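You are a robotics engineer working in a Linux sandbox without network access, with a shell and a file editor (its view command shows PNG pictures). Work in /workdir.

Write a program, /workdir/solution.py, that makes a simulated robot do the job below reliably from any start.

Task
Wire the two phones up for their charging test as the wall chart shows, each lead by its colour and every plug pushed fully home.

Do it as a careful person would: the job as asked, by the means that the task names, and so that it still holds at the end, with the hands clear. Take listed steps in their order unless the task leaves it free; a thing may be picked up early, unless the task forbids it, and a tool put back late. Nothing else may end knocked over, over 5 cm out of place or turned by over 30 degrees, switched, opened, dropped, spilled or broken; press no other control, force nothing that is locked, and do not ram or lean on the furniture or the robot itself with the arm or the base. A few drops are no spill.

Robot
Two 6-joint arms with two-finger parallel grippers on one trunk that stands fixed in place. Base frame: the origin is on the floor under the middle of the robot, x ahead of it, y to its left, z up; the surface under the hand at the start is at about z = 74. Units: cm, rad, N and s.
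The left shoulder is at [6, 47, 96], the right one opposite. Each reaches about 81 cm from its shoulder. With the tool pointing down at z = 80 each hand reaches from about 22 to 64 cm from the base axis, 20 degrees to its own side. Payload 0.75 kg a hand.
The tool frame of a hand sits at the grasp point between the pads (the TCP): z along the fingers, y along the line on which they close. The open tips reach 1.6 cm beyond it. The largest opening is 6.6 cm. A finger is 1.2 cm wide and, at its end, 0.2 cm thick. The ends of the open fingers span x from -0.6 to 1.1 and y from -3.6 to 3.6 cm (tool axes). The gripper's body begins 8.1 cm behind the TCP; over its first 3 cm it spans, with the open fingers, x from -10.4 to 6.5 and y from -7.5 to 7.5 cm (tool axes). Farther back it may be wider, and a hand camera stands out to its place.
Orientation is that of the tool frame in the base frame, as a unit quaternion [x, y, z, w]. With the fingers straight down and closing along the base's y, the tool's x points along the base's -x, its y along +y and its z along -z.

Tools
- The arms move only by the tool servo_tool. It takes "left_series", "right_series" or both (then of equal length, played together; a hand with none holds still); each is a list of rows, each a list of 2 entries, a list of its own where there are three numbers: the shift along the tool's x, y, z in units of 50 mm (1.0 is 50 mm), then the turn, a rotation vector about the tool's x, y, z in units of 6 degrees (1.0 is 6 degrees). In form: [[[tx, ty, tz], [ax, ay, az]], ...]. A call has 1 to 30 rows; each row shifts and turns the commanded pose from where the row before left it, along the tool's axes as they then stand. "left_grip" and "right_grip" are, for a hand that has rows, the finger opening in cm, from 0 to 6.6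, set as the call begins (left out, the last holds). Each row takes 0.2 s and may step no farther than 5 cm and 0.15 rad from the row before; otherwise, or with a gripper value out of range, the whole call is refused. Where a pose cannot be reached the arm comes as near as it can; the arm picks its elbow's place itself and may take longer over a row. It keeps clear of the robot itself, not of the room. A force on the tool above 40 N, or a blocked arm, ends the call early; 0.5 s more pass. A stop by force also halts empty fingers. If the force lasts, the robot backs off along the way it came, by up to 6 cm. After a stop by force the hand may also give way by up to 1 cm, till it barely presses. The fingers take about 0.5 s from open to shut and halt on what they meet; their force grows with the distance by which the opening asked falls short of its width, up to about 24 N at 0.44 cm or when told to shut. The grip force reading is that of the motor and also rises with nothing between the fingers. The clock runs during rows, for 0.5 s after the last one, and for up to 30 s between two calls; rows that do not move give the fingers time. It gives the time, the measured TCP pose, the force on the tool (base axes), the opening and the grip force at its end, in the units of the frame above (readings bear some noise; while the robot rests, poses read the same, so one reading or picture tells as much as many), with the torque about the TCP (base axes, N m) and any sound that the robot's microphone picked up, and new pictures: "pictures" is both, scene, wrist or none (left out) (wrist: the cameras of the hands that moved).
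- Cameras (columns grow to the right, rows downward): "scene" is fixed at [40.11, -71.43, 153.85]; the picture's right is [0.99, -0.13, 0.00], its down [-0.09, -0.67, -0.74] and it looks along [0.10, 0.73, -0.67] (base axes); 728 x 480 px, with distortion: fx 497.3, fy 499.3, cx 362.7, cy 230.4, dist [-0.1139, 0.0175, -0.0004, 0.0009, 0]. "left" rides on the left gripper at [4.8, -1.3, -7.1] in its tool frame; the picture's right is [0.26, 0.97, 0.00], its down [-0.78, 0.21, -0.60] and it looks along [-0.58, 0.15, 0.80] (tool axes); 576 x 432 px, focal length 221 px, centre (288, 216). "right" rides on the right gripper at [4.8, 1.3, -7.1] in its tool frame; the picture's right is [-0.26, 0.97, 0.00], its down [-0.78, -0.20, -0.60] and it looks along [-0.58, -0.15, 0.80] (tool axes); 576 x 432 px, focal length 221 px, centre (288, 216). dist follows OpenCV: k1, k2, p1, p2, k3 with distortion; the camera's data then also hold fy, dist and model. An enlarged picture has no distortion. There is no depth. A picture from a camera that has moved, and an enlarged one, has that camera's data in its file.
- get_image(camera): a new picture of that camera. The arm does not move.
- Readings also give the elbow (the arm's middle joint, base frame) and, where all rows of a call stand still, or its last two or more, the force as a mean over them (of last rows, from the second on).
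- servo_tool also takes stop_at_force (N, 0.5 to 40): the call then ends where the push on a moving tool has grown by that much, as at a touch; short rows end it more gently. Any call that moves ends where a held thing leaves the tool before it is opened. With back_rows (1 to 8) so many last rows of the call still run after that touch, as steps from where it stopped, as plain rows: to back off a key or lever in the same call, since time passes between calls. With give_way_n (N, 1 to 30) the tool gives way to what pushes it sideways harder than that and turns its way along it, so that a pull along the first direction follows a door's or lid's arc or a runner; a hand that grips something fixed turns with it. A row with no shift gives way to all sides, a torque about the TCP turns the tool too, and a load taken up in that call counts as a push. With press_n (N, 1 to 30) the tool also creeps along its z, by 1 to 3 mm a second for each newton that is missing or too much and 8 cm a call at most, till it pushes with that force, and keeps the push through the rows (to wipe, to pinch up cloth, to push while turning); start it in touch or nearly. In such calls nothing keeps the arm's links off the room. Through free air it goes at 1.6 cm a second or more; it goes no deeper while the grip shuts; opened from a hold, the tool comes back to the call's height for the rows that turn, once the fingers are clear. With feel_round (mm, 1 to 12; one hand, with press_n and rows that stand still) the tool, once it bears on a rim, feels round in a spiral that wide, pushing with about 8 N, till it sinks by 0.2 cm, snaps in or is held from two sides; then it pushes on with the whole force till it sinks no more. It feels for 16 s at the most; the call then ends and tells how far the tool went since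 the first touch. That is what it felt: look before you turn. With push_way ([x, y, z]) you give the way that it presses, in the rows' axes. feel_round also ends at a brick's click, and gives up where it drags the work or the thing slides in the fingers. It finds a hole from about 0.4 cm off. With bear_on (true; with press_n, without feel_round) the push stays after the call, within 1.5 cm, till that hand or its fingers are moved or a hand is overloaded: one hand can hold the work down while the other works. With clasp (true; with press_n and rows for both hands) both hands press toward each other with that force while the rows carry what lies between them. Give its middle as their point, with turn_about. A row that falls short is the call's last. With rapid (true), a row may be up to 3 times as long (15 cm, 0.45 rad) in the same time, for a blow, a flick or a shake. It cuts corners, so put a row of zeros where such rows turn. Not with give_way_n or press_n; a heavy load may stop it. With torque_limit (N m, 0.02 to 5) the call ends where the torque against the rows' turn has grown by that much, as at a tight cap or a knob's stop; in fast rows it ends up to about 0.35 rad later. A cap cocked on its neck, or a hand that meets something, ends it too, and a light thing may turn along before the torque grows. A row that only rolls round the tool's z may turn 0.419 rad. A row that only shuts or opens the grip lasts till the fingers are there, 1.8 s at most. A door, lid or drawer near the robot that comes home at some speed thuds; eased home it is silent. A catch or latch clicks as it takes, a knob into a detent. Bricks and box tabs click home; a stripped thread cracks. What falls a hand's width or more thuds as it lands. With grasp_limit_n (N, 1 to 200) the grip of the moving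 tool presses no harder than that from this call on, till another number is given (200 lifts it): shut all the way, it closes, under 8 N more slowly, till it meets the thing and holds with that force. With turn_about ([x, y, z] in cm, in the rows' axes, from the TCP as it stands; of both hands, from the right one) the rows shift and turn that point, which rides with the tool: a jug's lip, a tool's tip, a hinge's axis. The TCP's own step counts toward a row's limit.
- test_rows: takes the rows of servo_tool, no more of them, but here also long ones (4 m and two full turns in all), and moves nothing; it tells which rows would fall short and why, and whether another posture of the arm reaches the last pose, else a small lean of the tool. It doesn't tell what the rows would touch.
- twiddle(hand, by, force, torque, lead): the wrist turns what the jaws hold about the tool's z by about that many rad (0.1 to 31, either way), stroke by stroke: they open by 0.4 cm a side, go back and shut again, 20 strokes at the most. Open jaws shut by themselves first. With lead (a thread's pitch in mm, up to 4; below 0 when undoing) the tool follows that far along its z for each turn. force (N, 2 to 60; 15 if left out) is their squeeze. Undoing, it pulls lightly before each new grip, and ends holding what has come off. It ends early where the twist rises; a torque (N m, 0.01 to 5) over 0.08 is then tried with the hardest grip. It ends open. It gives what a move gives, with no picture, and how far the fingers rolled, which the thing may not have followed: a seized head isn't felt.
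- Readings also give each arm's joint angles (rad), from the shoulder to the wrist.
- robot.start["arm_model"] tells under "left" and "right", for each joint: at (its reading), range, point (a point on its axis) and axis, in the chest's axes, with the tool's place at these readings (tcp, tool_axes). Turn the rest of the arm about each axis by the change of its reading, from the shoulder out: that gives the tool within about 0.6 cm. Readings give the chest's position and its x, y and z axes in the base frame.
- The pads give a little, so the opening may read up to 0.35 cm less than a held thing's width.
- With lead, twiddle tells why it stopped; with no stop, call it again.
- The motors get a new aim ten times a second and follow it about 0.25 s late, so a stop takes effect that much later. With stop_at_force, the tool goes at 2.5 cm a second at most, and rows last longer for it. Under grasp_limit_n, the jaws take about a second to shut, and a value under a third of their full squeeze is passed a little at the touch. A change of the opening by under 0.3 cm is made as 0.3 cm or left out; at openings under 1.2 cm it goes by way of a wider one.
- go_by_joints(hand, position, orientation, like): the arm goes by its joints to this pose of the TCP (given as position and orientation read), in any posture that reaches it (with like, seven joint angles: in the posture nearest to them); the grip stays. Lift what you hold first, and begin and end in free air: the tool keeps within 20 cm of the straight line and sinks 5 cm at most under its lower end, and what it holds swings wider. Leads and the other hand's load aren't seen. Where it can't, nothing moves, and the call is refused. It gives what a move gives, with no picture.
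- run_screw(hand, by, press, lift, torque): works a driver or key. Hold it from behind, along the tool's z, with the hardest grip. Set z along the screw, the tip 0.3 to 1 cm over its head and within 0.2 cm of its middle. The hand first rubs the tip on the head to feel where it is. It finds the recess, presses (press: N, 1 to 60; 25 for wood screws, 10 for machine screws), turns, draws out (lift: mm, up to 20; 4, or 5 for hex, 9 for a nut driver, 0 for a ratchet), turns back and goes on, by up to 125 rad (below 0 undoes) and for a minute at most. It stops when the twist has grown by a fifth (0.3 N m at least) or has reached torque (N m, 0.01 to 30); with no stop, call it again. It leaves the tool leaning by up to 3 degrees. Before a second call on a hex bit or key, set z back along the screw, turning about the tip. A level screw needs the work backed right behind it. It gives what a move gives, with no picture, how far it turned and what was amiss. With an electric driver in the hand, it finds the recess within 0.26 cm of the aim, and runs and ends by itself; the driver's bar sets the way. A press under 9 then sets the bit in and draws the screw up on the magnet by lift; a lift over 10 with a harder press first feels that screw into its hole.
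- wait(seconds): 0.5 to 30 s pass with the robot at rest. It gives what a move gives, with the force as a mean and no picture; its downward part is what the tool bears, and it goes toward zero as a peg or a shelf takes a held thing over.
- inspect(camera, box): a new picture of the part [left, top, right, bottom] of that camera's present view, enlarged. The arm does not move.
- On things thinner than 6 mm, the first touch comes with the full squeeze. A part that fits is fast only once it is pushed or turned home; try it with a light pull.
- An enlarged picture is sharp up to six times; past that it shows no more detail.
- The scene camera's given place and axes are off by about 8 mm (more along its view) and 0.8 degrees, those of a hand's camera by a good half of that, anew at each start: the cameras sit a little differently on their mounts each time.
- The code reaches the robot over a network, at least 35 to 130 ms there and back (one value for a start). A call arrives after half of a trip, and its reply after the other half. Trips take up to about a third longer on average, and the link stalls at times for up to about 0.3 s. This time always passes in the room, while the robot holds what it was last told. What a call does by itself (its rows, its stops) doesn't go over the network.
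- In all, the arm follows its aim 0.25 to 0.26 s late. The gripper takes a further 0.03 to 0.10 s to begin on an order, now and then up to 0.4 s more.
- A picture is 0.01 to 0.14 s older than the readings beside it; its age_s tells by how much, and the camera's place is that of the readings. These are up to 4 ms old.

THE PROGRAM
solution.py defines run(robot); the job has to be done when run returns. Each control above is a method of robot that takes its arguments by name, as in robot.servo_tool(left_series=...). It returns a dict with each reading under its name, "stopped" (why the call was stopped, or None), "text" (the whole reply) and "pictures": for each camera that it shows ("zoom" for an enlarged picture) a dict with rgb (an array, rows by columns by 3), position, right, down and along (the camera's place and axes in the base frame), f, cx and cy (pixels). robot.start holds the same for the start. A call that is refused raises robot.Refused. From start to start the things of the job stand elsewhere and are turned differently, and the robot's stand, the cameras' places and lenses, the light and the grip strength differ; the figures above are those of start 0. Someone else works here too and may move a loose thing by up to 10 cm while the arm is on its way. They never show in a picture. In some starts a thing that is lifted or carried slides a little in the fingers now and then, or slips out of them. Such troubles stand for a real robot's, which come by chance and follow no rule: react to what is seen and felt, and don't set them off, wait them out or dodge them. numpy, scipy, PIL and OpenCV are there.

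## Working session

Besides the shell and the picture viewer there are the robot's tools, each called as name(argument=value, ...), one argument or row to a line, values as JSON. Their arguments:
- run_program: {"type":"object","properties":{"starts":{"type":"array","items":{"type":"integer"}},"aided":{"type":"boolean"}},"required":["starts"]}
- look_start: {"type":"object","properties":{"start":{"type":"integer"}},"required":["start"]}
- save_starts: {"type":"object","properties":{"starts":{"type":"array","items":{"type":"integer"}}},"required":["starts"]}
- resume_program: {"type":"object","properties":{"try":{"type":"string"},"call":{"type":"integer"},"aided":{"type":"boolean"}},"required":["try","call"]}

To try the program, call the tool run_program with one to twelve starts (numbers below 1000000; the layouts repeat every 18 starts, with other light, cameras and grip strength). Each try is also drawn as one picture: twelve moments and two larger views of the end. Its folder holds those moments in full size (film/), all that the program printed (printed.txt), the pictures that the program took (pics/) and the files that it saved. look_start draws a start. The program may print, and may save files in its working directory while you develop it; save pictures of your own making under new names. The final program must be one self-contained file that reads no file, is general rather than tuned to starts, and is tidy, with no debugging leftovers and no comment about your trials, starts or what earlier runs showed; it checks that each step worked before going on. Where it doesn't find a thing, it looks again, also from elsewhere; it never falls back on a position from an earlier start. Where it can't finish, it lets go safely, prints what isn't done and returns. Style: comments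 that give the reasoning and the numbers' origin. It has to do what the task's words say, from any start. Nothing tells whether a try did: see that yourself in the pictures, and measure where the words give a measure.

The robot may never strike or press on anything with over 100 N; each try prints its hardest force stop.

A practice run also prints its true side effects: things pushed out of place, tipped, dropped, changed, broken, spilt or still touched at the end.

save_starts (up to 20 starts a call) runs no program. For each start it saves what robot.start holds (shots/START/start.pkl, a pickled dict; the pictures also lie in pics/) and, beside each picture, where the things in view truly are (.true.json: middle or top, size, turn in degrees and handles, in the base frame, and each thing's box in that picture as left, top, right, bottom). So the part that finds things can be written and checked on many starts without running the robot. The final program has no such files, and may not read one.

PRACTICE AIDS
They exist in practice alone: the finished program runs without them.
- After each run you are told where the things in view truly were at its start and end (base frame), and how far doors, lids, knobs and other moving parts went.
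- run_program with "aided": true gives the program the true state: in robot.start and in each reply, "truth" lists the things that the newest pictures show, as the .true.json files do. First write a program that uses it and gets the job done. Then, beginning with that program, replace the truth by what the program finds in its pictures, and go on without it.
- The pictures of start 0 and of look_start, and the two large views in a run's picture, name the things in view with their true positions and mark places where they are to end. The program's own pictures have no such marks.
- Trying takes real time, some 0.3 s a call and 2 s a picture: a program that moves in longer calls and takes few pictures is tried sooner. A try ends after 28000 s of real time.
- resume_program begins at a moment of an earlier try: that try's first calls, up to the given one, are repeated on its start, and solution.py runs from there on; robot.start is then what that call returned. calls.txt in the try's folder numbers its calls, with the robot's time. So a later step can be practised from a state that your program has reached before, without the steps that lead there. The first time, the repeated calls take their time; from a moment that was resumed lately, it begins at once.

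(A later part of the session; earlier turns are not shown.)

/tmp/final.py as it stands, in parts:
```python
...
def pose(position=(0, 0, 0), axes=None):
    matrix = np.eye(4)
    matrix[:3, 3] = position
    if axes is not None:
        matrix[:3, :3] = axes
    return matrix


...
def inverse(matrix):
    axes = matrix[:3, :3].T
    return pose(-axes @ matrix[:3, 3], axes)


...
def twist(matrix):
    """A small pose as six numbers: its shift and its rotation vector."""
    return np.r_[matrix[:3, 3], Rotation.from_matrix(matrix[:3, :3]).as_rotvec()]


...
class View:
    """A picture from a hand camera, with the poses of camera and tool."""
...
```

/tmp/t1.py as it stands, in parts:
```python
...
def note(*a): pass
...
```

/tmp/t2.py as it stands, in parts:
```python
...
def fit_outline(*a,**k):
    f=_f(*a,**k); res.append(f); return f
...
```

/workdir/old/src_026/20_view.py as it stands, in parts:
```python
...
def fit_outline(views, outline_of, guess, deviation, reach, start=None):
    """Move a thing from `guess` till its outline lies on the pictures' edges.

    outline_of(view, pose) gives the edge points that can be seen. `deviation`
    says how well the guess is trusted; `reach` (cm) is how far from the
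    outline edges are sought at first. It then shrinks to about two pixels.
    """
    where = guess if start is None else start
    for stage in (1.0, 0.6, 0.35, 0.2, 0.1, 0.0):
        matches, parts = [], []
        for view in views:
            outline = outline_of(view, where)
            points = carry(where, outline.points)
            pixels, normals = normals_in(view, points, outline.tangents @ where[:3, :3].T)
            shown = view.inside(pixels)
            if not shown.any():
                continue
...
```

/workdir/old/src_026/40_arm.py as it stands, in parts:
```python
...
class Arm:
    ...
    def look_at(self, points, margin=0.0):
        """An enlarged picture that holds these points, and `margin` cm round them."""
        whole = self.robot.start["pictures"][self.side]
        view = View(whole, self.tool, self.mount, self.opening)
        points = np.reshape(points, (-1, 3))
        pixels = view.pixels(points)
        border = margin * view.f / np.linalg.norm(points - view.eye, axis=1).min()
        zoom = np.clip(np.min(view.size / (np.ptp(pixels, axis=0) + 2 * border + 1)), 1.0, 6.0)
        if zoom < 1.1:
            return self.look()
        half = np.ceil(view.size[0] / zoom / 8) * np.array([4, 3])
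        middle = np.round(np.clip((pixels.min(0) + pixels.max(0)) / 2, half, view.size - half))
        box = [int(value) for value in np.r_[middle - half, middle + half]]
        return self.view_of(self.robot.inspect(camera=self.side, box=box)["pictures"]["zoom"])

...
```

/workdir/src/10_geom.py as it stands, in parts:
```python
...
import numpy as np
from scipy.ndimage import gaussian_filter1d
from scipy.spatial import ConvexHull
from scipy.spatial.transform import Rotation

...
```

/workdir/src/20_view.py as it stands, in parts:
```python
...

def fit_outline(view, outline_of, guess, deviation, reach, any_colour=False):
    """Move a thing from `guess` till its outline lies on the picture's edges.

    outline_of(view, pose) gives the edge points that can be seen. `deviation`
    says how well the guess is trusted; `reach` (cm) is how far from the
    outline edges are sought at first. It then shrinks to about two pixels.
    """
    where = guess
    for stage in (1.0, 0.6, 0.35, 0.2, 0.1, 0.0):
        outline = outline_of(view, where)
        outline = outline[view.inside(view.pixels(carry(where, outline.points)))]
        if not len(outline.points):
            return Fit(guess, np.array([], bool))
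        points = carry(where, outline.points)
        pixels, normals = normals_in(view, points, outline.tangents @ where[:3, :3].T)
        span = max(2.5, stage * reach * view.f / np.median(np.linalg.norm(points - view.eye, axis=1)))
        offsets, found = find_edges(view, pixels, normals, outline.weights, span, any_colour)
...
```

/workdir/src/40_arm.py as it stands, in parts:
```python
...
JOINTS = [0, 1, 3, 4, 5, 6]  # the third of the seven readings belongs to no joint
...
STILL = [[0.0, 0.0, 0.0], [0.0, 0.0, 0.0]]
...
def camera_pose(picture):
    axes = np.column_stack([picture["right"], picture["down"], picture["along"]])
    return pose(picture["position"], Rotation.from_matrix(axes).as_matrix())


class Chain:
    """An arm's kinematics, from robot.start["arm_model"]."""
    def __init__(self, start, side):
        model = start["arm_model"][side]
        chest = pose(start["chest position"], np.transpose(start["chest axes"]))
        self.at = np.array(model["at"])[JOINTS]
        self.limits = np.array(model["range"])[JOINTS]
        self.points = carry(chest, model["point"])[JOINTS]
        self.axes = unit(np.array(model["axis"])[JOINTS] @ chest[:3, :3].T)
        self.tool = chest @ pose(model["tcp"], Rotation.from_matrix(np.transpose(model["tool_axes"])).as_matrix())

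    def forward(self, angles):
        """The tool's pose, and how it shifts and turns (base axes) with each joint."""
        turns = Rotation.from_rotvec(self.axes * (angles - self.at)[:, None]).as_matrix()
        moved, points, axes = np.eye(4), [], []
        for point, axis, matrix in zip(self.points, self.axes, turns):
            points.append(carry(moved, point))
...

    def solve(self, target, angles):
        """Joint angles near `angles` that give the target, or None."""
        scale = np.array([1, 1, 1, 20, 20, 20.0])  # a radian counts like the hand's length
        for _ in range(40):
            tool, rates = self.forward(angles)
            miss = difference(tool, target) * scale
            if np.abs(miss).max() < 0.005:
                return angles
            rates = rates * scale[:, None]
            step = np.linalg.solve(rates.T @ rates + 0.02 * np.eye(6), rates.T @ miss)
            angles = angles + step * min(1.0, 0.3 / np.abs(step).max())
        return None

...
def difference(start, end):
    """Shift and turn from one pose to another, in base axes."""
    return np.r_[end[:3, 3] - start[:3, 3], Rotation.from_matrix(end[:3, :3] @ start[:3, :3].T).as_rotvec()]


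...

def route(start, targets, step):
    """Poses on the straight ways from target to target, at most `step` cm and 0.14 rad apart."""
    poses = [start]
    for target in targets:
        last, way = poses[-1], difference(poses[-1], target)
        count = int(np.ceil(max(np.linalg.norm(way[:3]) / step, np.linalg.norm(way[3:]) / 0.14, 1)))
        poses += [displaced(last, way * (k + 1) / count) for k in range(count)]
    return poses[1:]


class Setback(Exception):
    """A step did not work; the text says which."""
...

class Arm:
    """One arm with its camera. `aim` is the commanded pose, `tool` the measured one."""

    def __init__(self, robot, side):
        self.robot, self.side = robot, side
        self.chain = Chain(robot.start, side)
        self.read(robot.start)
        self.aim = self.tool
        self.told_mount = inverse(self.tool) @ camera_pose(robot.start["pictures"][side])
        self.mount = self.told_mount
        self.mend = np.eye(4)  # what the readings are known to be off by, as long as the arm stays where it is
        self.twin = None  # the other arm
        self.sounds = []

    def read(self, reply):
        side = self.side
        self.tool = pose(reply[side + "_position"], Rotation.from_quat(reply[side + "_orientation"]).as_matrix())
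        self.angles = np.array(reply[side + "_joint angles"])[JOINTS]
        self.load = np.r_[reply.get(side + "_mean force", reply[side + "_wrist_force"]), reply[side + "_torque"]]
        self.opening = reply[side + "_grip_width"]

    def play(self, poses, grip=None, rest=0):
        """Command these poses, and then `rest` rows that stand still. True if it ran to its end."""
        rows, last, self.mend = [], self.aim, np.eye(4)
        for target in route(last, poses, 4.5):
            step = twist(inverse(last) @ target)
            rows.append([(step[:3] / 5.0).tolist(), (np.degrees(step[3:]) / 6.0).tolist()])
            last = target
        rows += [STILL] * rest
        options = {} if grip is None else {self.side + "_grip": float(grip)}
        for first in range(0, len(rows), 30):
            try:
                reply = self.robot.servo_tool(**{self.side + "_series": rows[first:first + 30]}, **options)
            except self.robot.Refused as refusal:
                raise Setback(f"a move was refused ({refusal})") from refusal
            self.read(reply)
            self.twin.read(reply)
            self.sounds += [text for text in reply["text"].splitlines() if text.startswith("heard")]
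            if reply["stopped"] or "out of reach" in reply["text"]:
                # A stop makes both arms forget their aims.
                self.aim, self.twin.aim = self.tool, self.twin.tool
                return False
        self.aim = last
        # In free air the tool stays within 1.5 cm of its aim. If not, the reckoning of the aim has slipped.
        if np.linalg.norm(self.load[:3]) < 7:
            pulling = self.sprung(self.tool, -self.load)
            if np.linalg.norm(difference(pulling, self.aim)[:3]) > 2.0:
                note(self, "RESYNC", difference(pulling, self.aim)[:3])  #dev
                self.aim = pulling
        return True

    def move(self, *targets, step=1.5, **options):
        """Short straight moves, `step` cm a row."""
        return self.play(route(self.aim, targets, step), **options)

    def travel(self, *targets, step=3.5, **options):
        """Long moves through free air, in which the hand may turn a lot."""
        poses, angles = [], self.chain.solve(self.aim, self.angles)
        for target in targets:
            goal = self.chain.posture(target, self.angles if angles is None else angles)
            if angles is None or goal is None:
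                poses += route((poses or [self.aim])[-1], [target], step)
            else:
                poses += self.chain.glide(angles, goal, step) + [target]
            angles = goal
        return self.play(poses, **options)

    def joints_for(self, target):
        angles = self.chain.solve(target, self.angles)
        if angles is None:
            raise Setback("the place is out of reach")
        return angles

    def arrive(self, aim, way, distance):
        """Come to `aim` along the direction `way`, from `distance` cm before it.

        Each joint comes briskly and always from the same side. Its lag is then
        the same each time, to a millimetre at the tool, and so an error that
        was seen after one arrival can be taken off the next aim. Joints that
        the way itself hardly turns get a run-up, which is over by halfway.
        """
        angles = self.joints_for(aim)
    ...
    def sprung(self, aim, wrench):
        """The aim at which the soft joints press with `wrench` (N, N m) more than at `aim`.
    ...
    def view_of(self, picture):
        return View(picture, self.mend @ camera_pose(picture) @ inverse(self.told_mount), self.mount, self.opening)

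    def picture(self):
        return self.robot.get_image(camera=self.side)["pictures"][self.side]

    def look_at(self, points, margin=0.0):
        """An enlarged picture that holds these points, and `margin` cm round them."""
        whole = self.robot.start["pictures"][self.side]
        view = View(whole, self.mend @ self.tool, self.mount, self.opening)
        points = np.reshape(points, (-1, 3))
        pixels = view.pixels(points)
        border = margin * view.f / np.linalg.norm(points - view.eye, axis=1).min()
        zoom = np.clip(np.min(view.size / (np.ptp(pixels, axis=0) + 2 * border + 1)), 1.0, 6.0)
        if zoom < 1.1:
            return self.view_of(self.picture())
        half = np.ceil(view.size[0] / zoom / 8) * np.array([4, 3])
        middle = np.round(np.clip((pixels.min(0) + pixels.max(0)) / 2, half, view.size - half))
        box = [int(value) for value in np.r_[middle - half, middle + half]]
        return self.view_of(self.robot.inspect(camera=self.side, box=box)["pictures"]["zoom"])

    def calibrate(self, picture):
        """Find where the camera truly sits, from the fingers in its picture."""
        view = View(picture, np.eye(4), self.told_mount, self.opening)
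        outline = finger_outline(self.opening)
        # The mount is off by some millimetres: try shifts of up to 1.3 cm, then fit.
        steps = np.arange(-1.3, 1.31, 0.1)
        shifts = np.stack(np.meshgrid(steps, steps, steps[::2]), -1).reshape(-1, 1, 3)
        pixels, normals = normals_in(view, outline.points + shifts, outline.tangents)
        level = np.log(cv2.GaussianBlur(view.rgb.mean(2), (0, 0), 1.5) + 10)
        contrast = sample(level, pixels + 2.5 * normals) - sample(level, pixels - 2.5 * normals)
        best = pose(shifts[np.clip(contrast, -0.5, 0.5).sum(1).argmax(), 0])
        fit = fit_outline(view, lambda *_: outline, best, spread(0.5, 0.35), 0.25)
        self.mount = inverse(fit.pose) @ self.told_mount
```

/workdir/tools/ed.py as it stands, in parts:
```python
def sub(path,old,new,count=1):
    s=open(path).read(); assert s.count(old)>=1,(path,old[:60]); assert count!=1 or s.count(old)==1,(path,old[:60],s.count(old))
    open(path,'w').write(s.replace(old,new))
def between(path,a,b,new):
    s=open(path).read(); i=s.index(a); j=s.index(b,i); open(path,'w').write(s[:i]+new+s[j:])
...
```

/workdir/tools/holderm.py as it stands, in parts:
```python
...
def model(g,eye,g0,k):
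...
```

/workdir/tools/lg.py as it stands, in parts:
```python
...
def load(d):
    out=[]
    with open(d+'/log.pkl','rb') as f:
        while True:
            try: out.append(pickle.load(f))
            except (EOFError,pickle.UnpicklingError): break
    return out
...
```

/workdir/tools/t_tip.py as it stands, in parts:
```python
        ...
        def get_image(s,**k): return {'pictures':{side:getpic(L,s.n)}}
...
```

```bash
cd /workdir && ls src tools sets old runs 2>/dev/null; cat src/00*.py 2>/dev/null; cat tools/dev.py tools/off.py tools/build.sh tools/final.sh tools/ed.py tools/t_err.py
```

```text
old:
src_012
src_025
src_026
src_027
src_028

runs:
002_start2
003_start2
004_start2
005_start2
006_start2
007_start2
008_start2
009_start0
010_start18
010_start19
010_start20
010_start21
010_start22
010_start23
010_start24
010_start25
010_start26
010_start27
010_start28
010_start29
011_start2
011_start25
012_start0
013_start0
014_start0
015_start0
016_start0
017_start0
018_start0
019_start0
020_start0
021_start0
022_start0
023_start0
024_start0
025_start0
026_start0
027_start0
027_start1
027_start14
027_start5
028_start13
028_start19
028_start4
028_start7

sets:
27.0.pkl
27.1.pkl
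27.14.pkl
27.5.pkl
err.pkl

src:
10_geom.py
20_view.py
30_shapes.py
35_finding.py
40_arm.py
50_hand.py
55_overview.py
60_job.py

tools:
__pycache__
base.py
build.sh
bundle.py
dev.py
dv.py
ed.py
ef.py
exp10.py
exp11.py
exp12.py
exp7.py
exp8.py
exp9.py
final.sh
holderm.py
holderm2.py
kfit.py
kin.py
lg.py
lint.py
mkset.py
mont.py
off.py
plugm.py
replay13.py
seat.py
seq.py
sets.py
sm.sh
t_chroma.py
t_col.py
t_err.py
t_find.py
t_grip.py
t_held.py
t_hold.py
t_lying.py
t_plan.py
t_tip.py
t_top.py
top.py
tt.py
tw.py
tx.py

# ---- dev only ----
import pickle, sys
np.set_printoptions(precision=2, suppress=True, linewidth=170)
class Log:
    def __init__(self,robot):
        self.r=robot; self.start=robot.start; self.Refused=robot.Refused
        self.f=open('log.pkl','wb'); self.n=0; self.truth={}
        self._put('start',{},robot.start)
    def _put(self,name,kw,rep):
        d={k:v for k,v in rep.items() if k!='pictures'}
        if rep.get('truth'): self.truth=rep['truth']
        d['pictures']={c:{a:(b if a!='rgb' else cv2.imencode('.png',b)[1]) for a,b in p.items()} for c,p in (rep.get('pictures') or {}).items()}
        for p in (rep.get('pictures') or {}).values(): p['call']=self.n
        pickle.dump((self.n,name,kw,d),self.f); self.f.flush()
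    def __getattr__(self,name):
        def call(**kw):
            dump_state(self.n)
            rep=getattr(self.r,name)(**kw); self.n+=1; self._put(name,kw,rep)
            odd=[l for l in rep.get('text','').split('\n') if l and not l.startswith(('left_','right_','chest','clock','left joints','right joints')) and 'times; it has' not in l and name=='servo_tool']
            odd=[l[:110] for l in odd if not l.startswith('stops so far')]
            if odd and LOGF: print(f'   [{self.n}]',odd,file=LOGF,flush=True)
            return rep
        return call
_vinit=View.__init__
def _vi(self,picture,*a):
    _vinit(self,picture,*a); self.call=picture.get('call',-1)
View.__init__=_vi
def draw(view,outline,where,im=None):
    im=view.rgb.astype('u1').copy() if im is None else im
    if not len(outline.points): return im
    px,nr=normals_in(view,carry(where,outline.points),outline.tangents@where[:3,:3].T)
    ok=view.inside(px)
    if not ok.any(): return im
    off,found=find_edges(view,px[ok],nr[ok],outline.weights[ok],2.5)
    for u,o,f in zip(px[ok],off,found):
        cv2.circle(im,(int(u[0]*16),int(u[1]*16)),18,(0,255,255) if f and abs(o)<1.2 else (255,0,255),-1,cv2.LINE_AA,4)
    return im
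_fit=fit_outline
DRAWN={}
def fit_outline(view,outline_of,*a,**k):
    f=_fit(view,outline_of,*a,**k); f.dbg=([view],outline_of); return f
def keep(f,tag=''):
    views,outline_of=f.dbg
    for v in views:
        im=DRAWN[v.call]=draw(v,outline_of(v,f.pose),f.pose,DRAWN.get(v.call)); 
        import os; os.makedirs('dbg',exist_ok=True); cv2.imwrite(f'dbg/{v.call:04d}.jpg',im[...,::-1],[1,92])
def six(T):
    t=twist(T); return f'{t[:3]} {np.degrees(t[3:]).round(1)}'
def resumed(robot,run):
    """dev: make a resumed robot.start look like a full start"""
    import glob
    first=pickle.load(open(glob.glob(f'/workdir/runs/{run:03d}_*')[0]+'/log.pkl','rb'))[3]
    for p in first['pictures'].values(): p['rgb']=cv2.imdecode(p['rgb'],1)
    now=dict(robot.start); robot=Log(robot); robot.start=first
    arms={h:Arm(robot,h) for h in('left','right')}
    for h,a in arms.items(): a.calibrate(first['pictures'][h]); a.read(now); a.aim=a.tool
    return robot,arms
LOGF=None
def note(arm,*a):
    global LOGF
    LOGF=LOGF or open('notes.txt','w')
    print(arm.robot.n,arm.side[0].upper(),*[round(x,2) if isinstance(x,float) else x for x in a],file=LOGF,flush=True)
def finish(robot):
    robot.get_image(camera='scene')

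JOB=None; STATEF=None
_jinit=Job.__init__
def _ji(self,robot):
    global JOB
    _jinit(self,robot); JOB=self
Job.__init__=_ji
def dump_state(n,path='states.pkl'):
    global STATEF
    if JOB is None: return
    STATEF=STATEF or open(path,'wb')
    pickle.dump((n,[{k:v for k,v in h.__dict__.items() if k not in('robot','chain','reply','twin','ends')} for h in JOB.hands],[(e.home,e.roll,e.hand and e.hand.side,e.pitch,e.moves) for e in JOB.ends]),STATEF); STATEF.flush()
def resume_job(robot,run,call):
    import glob
    d=glob.glob(f'/workdir/runs/{run}')[0]
    first=pickle.load(open(d+'/log.pkl','rb'))[3]
    for p in first['pictures'].values(): p['rgb']=cv2.imdecode(p['rgb'],1)
    now=dict(robot.start); robot=Log(robot); robot.start=first
    job=Job(robot); f=open(d+'/states.pkl','rb')
    while True:
        n,hs,homes=pickle.load(f)
        if n==call: break
    for h,st in zip(job.hands,hs): h.__dict__.update(st); h.read(now)
    for e,o in zip(job.ends,homes): e.home,e.roll,side,e.pitch,e.moves=o; e.hand=side and job.hands[side=='right']
    return robot,job
def tr(robot,*keys):
    return [(t['name'][:11],t['centre'],t.get('yaw'),t.get('tilt')) for t in robot.truth if any(k in t['name'] for k in keys) and 'lead' not in t['name']]
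"""offline: exec the solution + dev helpers"""
import sys,glob; sys.path.insert(0,'/workdir/tools')
exec(''.join(open(f).read() for f in sorted(glob.glob('/workdir/src/[0-9]*.py'))+['/workdir/tools/dev.py']))
from lg import load,getpic; from mont import mont
class FakeRobot:
    def __init__(s,start): s.start=start

def states(r):
    f=open(f'/workdir/runs/{r}/states.pkl','rb'); ST={}
    try:
        while True:
            n,hs,es=pickle.load(f); ST[n]=(hs,es)
    except EOFError: pass
    return ST
#!/bin/bash
cd /workdir; cat src/[0-9]*.py tools/dev.py "$@" > solution.py
python3 -m py_compile solution.py
#!/bin/bash
cd /workdir; cat src/[0-9]*.py | grep -v '#dev$' > ${1:-solution.py}; python3 -m py_compile ${1:-solution.py}; python3 tools/lint.py ${1:-solution.py}
def sub(path,old,new,count=1):
    s=open(path).read(); assert s.count(old)>=1,(path,old[:60]); assert count!=1 or s.count(old)==1,(path,old[:60],s.count(old))
    open(path,'w').write(s.replace(old,new))
def between(path,a,b,new):
    s=open(path).read(); i=s.index(a); j=s.index(b,i); open(path,'w').write(s[:i]+new+s[j:])
G,V,S,F,A,H,O,J=['/workdir/src/'+n for n in('10_geom.py','20_view.py','30_shapes.py','35_finding.py','40_arm.py','50_hand.py','55_overview.py','60_job.py')]
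exec(open('/workdir/tools/off.py').read())
import re
NAMES={'meter':('charge meter',7),'supply':('bench supply',9.3),'holder':('phone holder',7.6)}
out={}
for r in sys.argv[1:]:
    L=load('runs/'+r); f=open(f'runs/{r}/states.pkl','rb'); ST={}
    try:
        while True:
            n,hs,_=pickle.load(f); ST[n]=hs
    except EOFError: pass
    tr={}; TR={}
    for n,name,kw,d in L:
        for t in d.get('truth') or []: tr[t['name']]=t
        TR[n]=dict(tr)
    for line in open(f'runs/{r}/notes.txt'):
        w=line.split()
        if len(w)<4 or w[2] not in('spot','above','tip'): continue
        n=int(w[0]); k=int(w[1]=='R')
        if n not in ST: continue
        h=ST[n][k]
        if w[2]=='tip':
            m=re.search(r'\(([\d.]+), (\d+)\)',line)
            if int(m[2])<45 or float(m[1])<.8: continue
            ch=[d for d in h['devices'] if not np.allclose(h['devices'][d],ST[n-1][k]['devices'][d])]
            if not ch: continue
            dn=ch[0]; P=h['devices'][dn]
        else:
            dn=w[3]
            if float(w[-2])<.8 or int(w[-1])<100 or dn not in h['devices']: continue
            P=h['devices'][dn]
            if w[2]=='above':
                v=[float(x) for x in re.findall(r'-?\d+\.\d*',line)[:6]]; P=P@untwist(np.r_[v[:3],np.radians(v[3:])])
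        t=TR[n].get(NAMES[dn][0])
        if not t: continue
        T=upright(*t['centre'][:2],74,t['yaw']+90)@shift(-NAMES[dn][1])
        true=T@inverse(P)@h['tool']
        out.setdefault((r,k),[]).append((n,w[2],dn,h['angles'],h['tool'],true,T,P))
    for k in (0,1):
        out[(r,k)]=(dict(L[0][3],pictures=None),out.get((r,k),[]))
pickle.dump(out,open('sets/err.pkl','wb'))
```

```bash
cd /workdir && cat > /tmp/e1.py <<'EOF'
exec(open('/workdir/tools/ed.py').read())
# ---- geometry / view
sub(G,"from scipy.ndimage import gaussian_filter1d\n","from scipy.ndimage import gaussian_filter1d\nfrom scipy.optimize import least_squares\n")
sub(V,'''def fit_outline(view, outline_of, guess, deviation, reach, any_colour=False):
    """Move a thing from `guess` till its outline lies on the picture's edges.
''','''def fit_outline(view, outline_of, guess, deviation, reach, any_colour=False, start=None):
    """Move a thing from `start`, or else from `guess`, till its outline lies on the picture's edges.
''')
sub(V,"    where = guess\n    for stage","    where = guess if start is None else start\n    for stage")
# ---- arm
sub(A,'''        self.tool = chest @ pose(model["tcp"], Rotation.from_matrix(np.transpose(model["tool_axes"])).as_matrix())

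    def forward(self, angles):
        """The tool's pose, and how it shifts and turns (base axes) with each joint."""
        turns = Rotation.from_rotvec(self.axes * (angles - self.at)[:, None]).as_matrix()
''','''        self.tool = chest @ pose(model["tcp"], Rotation.from_matrix(np.transpose(model["tool_axes"])).as_matrix())
        self.offsets = np.zeros(6)  # how far each joint is truly turned beyond its reading

    def forward(self, angles):
        """The tool's pose at these joint readings, and how it shifts and turns (base axes) with each joint."""
        turns = Rotation.from_rotvec(self.axes * (angles + self.offsets - self.at)[:, None]).as_matrix()
''')
sub(A,'''    def solve(self, target, angles):
''','''    def slant(self, angles):
        """The tool's true pose in the frame that the robot tells for it, which knows nothing of the offsets."""
        return inverse(self.forward(angles - self.offsets)[0]) @ self.forward(angles)[0]

    def solve(self, target, angles):
''')
between(A,'class Arm:','    def move(self','''class Arm:
    """One arm with its camera.

    `tool` is the measured pose and `aim` the commanded one, both set right for
    the joints' offsets. `told` and `sent` are the same as the robot has them.
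    """

    def __init__(self, robot, side):
        self.robot, self.side = robot, side
        self.chain = Chain(robot.start, side)
        self.read(robot.start)
        self.assume(self.tool)
        self.told_mount = inverse(self.told) @ camera_pose(robot.start["pictures"][side])
        self.mount = self.told_mount
        self.twin = None  # the other arm
        self.sounds = []

    def read(self, reply):
        side = self.side
        self.angles = np.array(reply[side + "_joint angles"])[JOINTS]
        self.told = pose(reply[side + "_position"], Rotation.from_quat(reply[side + "_orientation"]).as_matrix())
        self.tool = self.told @ self.chain.slant(self.angles)
        self.load = np.r_[reply.get(side + "_mean force", reply[side + "_wrist_force"]), reply[side + "_torque"]]
        self.opening = reply[side + "_grip_width"]

    def assume(self, aim):
        """Take this pose, close to the tool's, to be the commanded one."""
        self.aim, self.sent = aim, aim @ inverse(self.chain.slant(self.angles))

    def set_offsets(self, offsets):
        self.chain.offsets = offsets
        slant = self.chain.slant(self.angles)
        self.tool, self.aim = self.told @ slant, self.sent @ slant

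    def as_told(self, poses):
        """A run of true poses as they have to be commanded."""
        angles = self.angles
        for target in poses:
            solved = self.chain.solve(target, angles)
            angles = angles if solved is None else solved
            yield target @ inverse(self.chain.slant(angles))

    def play(self, poses, grip=None, rest=0):
        """Command these poses, and then `rest` rows that stand still. True if it ran to its end."""
        rows, last = [], self.sent
        for target in route(last, self.as_told(poses), 4.8, 0.148):
            step = twist(inverse(last) @ target)
            rows.append([(step[:3] / 5.0).tolist(), (np.degrees(step[3:]) / 6.0).tolist()])
            last = target
        rows += [STILL] * rest
        options = {} if grip is None else {self.side + "_grip": float(grip)}
        for first in range(0, len(rows), 30):
            try:
                reply = self.robot.servo_tool(**{self.side + "_series": rows[first:first + 30]}, **options)
            except self.robot.Refused as refusal:
                raise Setback(f"a move was refused ({refusal})") from refusal
            self.read(reply)
            self.twin.read(reply)
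            self.sounds += [text for text in reply["text"].splitlines() if text.startswith("heard")]
            if reply["stopped"] or "out of reach" in reply["text"]:
                # A stop makes both arms forget their aims.
                for arm in (self, self.twin):
                    arm.assume(arm.tool)
                return False
        self.aim, self.sent = [self.aim, *poses][-1], last
        # In free air the tool stays within 1.5 cm of its aim. If not, the reckoning of the aim has slipped.
        if np.linalg.norm(self.load[:3]) < 7:
            pulling = self.sprung(self.tool, -self.load)
            if np.linalg.norm(difference(pulling, self.aim)[:3]) > 2.0:
                note(self, "RESYNC", difference(pulling, self.aim)[:3])  #dev
                self.assume(pulling)
        return True

''')
sub(A,'''def route(start, targets, step):
    """Poses on the straight ways from target to target, at most `step` cm and 0.14 rad apart."""''','''def route(start, targets, step, angle=0.14):
    """Poses on the straight ways from target to target, at most `step` cm and `angle` rad apart."""''')
sub(A,"np.linalg.norm(way[3:]) / 0.14, 1)","np.linalg.norm(way[3:]) / angle, 1)")
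sub(A,'''        return View(picture, self.mend @ camera_pose(picture) @ inverse(self.told_mount), self.mount, self.opening)

    def picture(self):
        return self.robot.get_image(camera=self.side)["pictures"][self.side]
''','''        told = camera_pose(picture) @ inverse(self.told_mount)
        return View(picture, told @ self.chain.slant(self.angles), self.mount, self.opening)

    def look(self):
        return self.view_of(self.robot.get_image(camera=self.side)["pictures"][self.side])
''')
sub(A,"View(whole, self.mend @ self.tool, self.mount, self.opening)","View(whole, self.tool, self.mount, self.opening)")
sub(A,"            return self.view_of(self.picture())\n","            return self.look()\n")
sub(A,'''    def calibrate(self, picture):''','''    def find_mount(self, picture):''')
EOF
python3 /tmp/e1.py; grep -n "class Setback" -B2 -A8 src/40_arm.py
```

```text
116-
117-
118:class Setback(Exception):
119-    """A step did not work; the text says which."""
120-
121-
122-class Miss(Setback):
123-    """One try at a socket did not work; another can be made with the same grip."""
124-
125-
126-class Arm:
```

```bash
cd /workdir && cat tools/sm.sh tools/dv.py tools/lg.py tools/tw.py; sed -n 1,200p runs/028_start19/notes.txt | awk '$1>=140 && $1<=175' | cut -c1-170
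```

```text
#!/bin/bash
# sm.sh RUN START [pattern]: short summary of a try
grep -E "${3:-PLAN|ASIDE|SETBACK|\[[0-9]+\] \[.(stop|heard: [^s])|lost|opening|True$}" /workdir/runs/$(printf %03d $1)_start$2/notes.txt | grep -v loose | sed -e "s/banana plug into//; s/USB plug into//; s/'//g; s/  */ /g" | cut -c1-130
import sys,glob; sys.path.insert(0,'/workdir/tools'); from mont import mont; from lg import rundir
d=rundir(sys.argv[1]); fs=[]
for a in sys.argv[4:]:
    lo,hi=(map(int,a.split('-')) if '-' in a else (int(a),int(a)))
    fs+=[f for f in sorted(glob.glob(d+'/dbg/*.jpg')) if lo<=int(f[-8:-4])<=hi]
mont(fs,'/workdir/view/a.png',int(sys.argv[2]),float(sys.argv[3]),[f[-8:-4] for f in fs])
import pickle, glob, numpy as np, json
from PIL import Image
def rundir(a):
    a=str(a).split('.'); return glob.glob(f'/workdir/runs/{int(a[0]):03d}_start'+(a[1] if len(a)>1 else '*'))[0]
def load(d):
    out=[]
    with open(d+'/log.pkl','rb') as f:
        while True:
            try: out.append(pickle.load(f))
            except (EOFError,pickle.UnpicklingError): break
    return out
def pic(d,n,cam=None):
    f=glob.glob(f'{d}/pics/{n:03d}_{cam or "*"}.png')[0]
    c=json.load(open(f[:-4]+'.json'))
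    c={k:(np.array(v) if isinstance(v,list) else v) for k,v in c.items()}
    c['rgb']=np.array(Image.open(f).convert('RGB'))
    return c
import cv2
def getpic(L,n,cam=None):
    P=L[n][3]['pictures']; c=dict(P[cam] if cam else list(P.values())[0])
    c['rgb']=cv2.imdecode(c['rgb'],1); return c
if __name__=='__main__':
    import sys; from mont import mont
    L=load(rundir(sys.argv[1])); ims=[];lab=[]
    for a in sys.argv[4:]:
        lo,hi=(map(int,a.split('-')) if '-' in a else (int(a),int(a)))
        for n in range(lo,min(hi+1,len(L))):
            for c in L[n][3]['pictures']: ims.append(getpic(L,n,c)['rgb']); lab.append(f'{n} {c}')
    mont(ims,'view/a.png',int(sys.argv[2]),float(sys.argv[3]),lab)
"""tw.py RUN.START key thr [from to]: print the truth of things whose name holds key, whenever it changes"""
import sys,glob; sys.path.insert(0,'/workdir/tools'); from lg import load, rundir
import numpy as np
L=load(rundir(sys.argv[1])); key=sys.argv[2]; last={}; thr=float(sys.argv[3]) if len(sys.argv)>3 else .15
lo,hi=(int(sys.argv[4]),int(sys.argv[5])) if len(sys.argv)>5 else (0,1e9)
out=[]
for n,name,kw,d in L:
    for t in d.get('truth') or []:
        if key in t['name'] and 'lead' not in t['name']:
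            v=np.r_[t['centre'],(t.get('yaw') or 0)/10,(t.get('tilt') or 0)/10]
            olds=last.setdefault(t['name'],[])
            ds=[np.abs(v-o).max() for o in olds]
            if ds and min(ds)<=thr: continue
            if len(olds)<(2 if 'banana' in t['name'] else 1): olds.append(v); k=len(olds)-1
            else:
                others=[np.r_[u['centre']] for u in d['truth'] if u['name']==t['name'] and u is not t]
                k=int(np.argmin([np.linalg.norm((v-o)[:3])+(min(np.linalg.norm(others[0]-p[:3]) for p in olds if p is not o) if others and len(olds)>1 else 0) for o in olds])); olds[k]=v
            if lo<=n<=hi: print(n,t['name'][:10],k,*t['centre'],'h',round(((t.get('yaw') or 0)+90+180)%360-180),'t',t.get('tilt'))
140 L plug [44.66 17.1  74.77] [ -1.4  -1.1 -18.8] off [-0.16 -0.07  0.15] 0.96 81
140 L take [0.08 0.26 2.21] [0.07 0.26 2.23] [ 0.5 -0.6  0.2] [-2.15  2.11  2.63]
142 L plug [44.98 16.6  74.93] [ -2.1  -5.1 -24. ] off [ 0.32 -0.5   0.17] 0.91 72
142 L take [-0.49  0.12  0.15] [-0.47  0.3   0.02] [-0.1  3.7  5.1] [-1.45  2.3   3.33]
144 L plug [45.31 16.08 74.89] [ -2.3  -3.5 -27. ] off [ 0.33 -0.52 -0.04] 0.92 72
144 L take [-0.34  0.21  0.16] [-0.36  0.3   0.21] [ 0.7 -1.6  2.9] [-8.3   7.31 12.04]
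146 L plug [45.29 15.92 74.88] [ -2.2  -3.  -27.7] off [-0.02 -0.16 -0.01] 0.95 74
146 L take [-0.12  0.1   0.13] [-0.12  0.12  0.14] [ 0.2 -0.2  0.6] [-4.13  3.97  6.29]
150 L held change [-0.13 -0.   -0.07] [-0.   1.8 -0.4] 1.0 24 0.99
152 L tip [-5.82  0.36  6.63] [-0.4  0.3 -0.4] (1.0, 102)
155 R hold touch [-0.73 -0.74 -3.5 ] [-5.49 -5.85 16.9 ] 5.27
157 R hold [0.72 0.72 0.5 ] [ 3.43  3.3  19.34]
160 L tip [-4.1  -0.46  0.63] [-0.2  0.2  0.8] (1.0, 18)
162 L tip [-1.43 -0.45 -0.16] [-0.2  0.5 -0.2] (0.82, 18)
164 L tip [-1.36 -0.43 -0.19] [ 0.1  0.8 -0.8] (0.77, 17)
166 L tip [-1.72 -0.79 -0.36] [ 0.4 -0.  -0.1] (0.77, 17)
168 L tip [-1.44 -0.48  0.05] [-0.8 -0.4 -0.3] (0.86, 19)
170 L held change [-0.05  0.   -0.06] [-0.  -0.7  0. ] 0.68 15 0.99
170 L tip [-0.56  0.13 -0.37] [-1.  -0.5  0.2] (0.94, 16)
172 L socket lost 0.21 19
```

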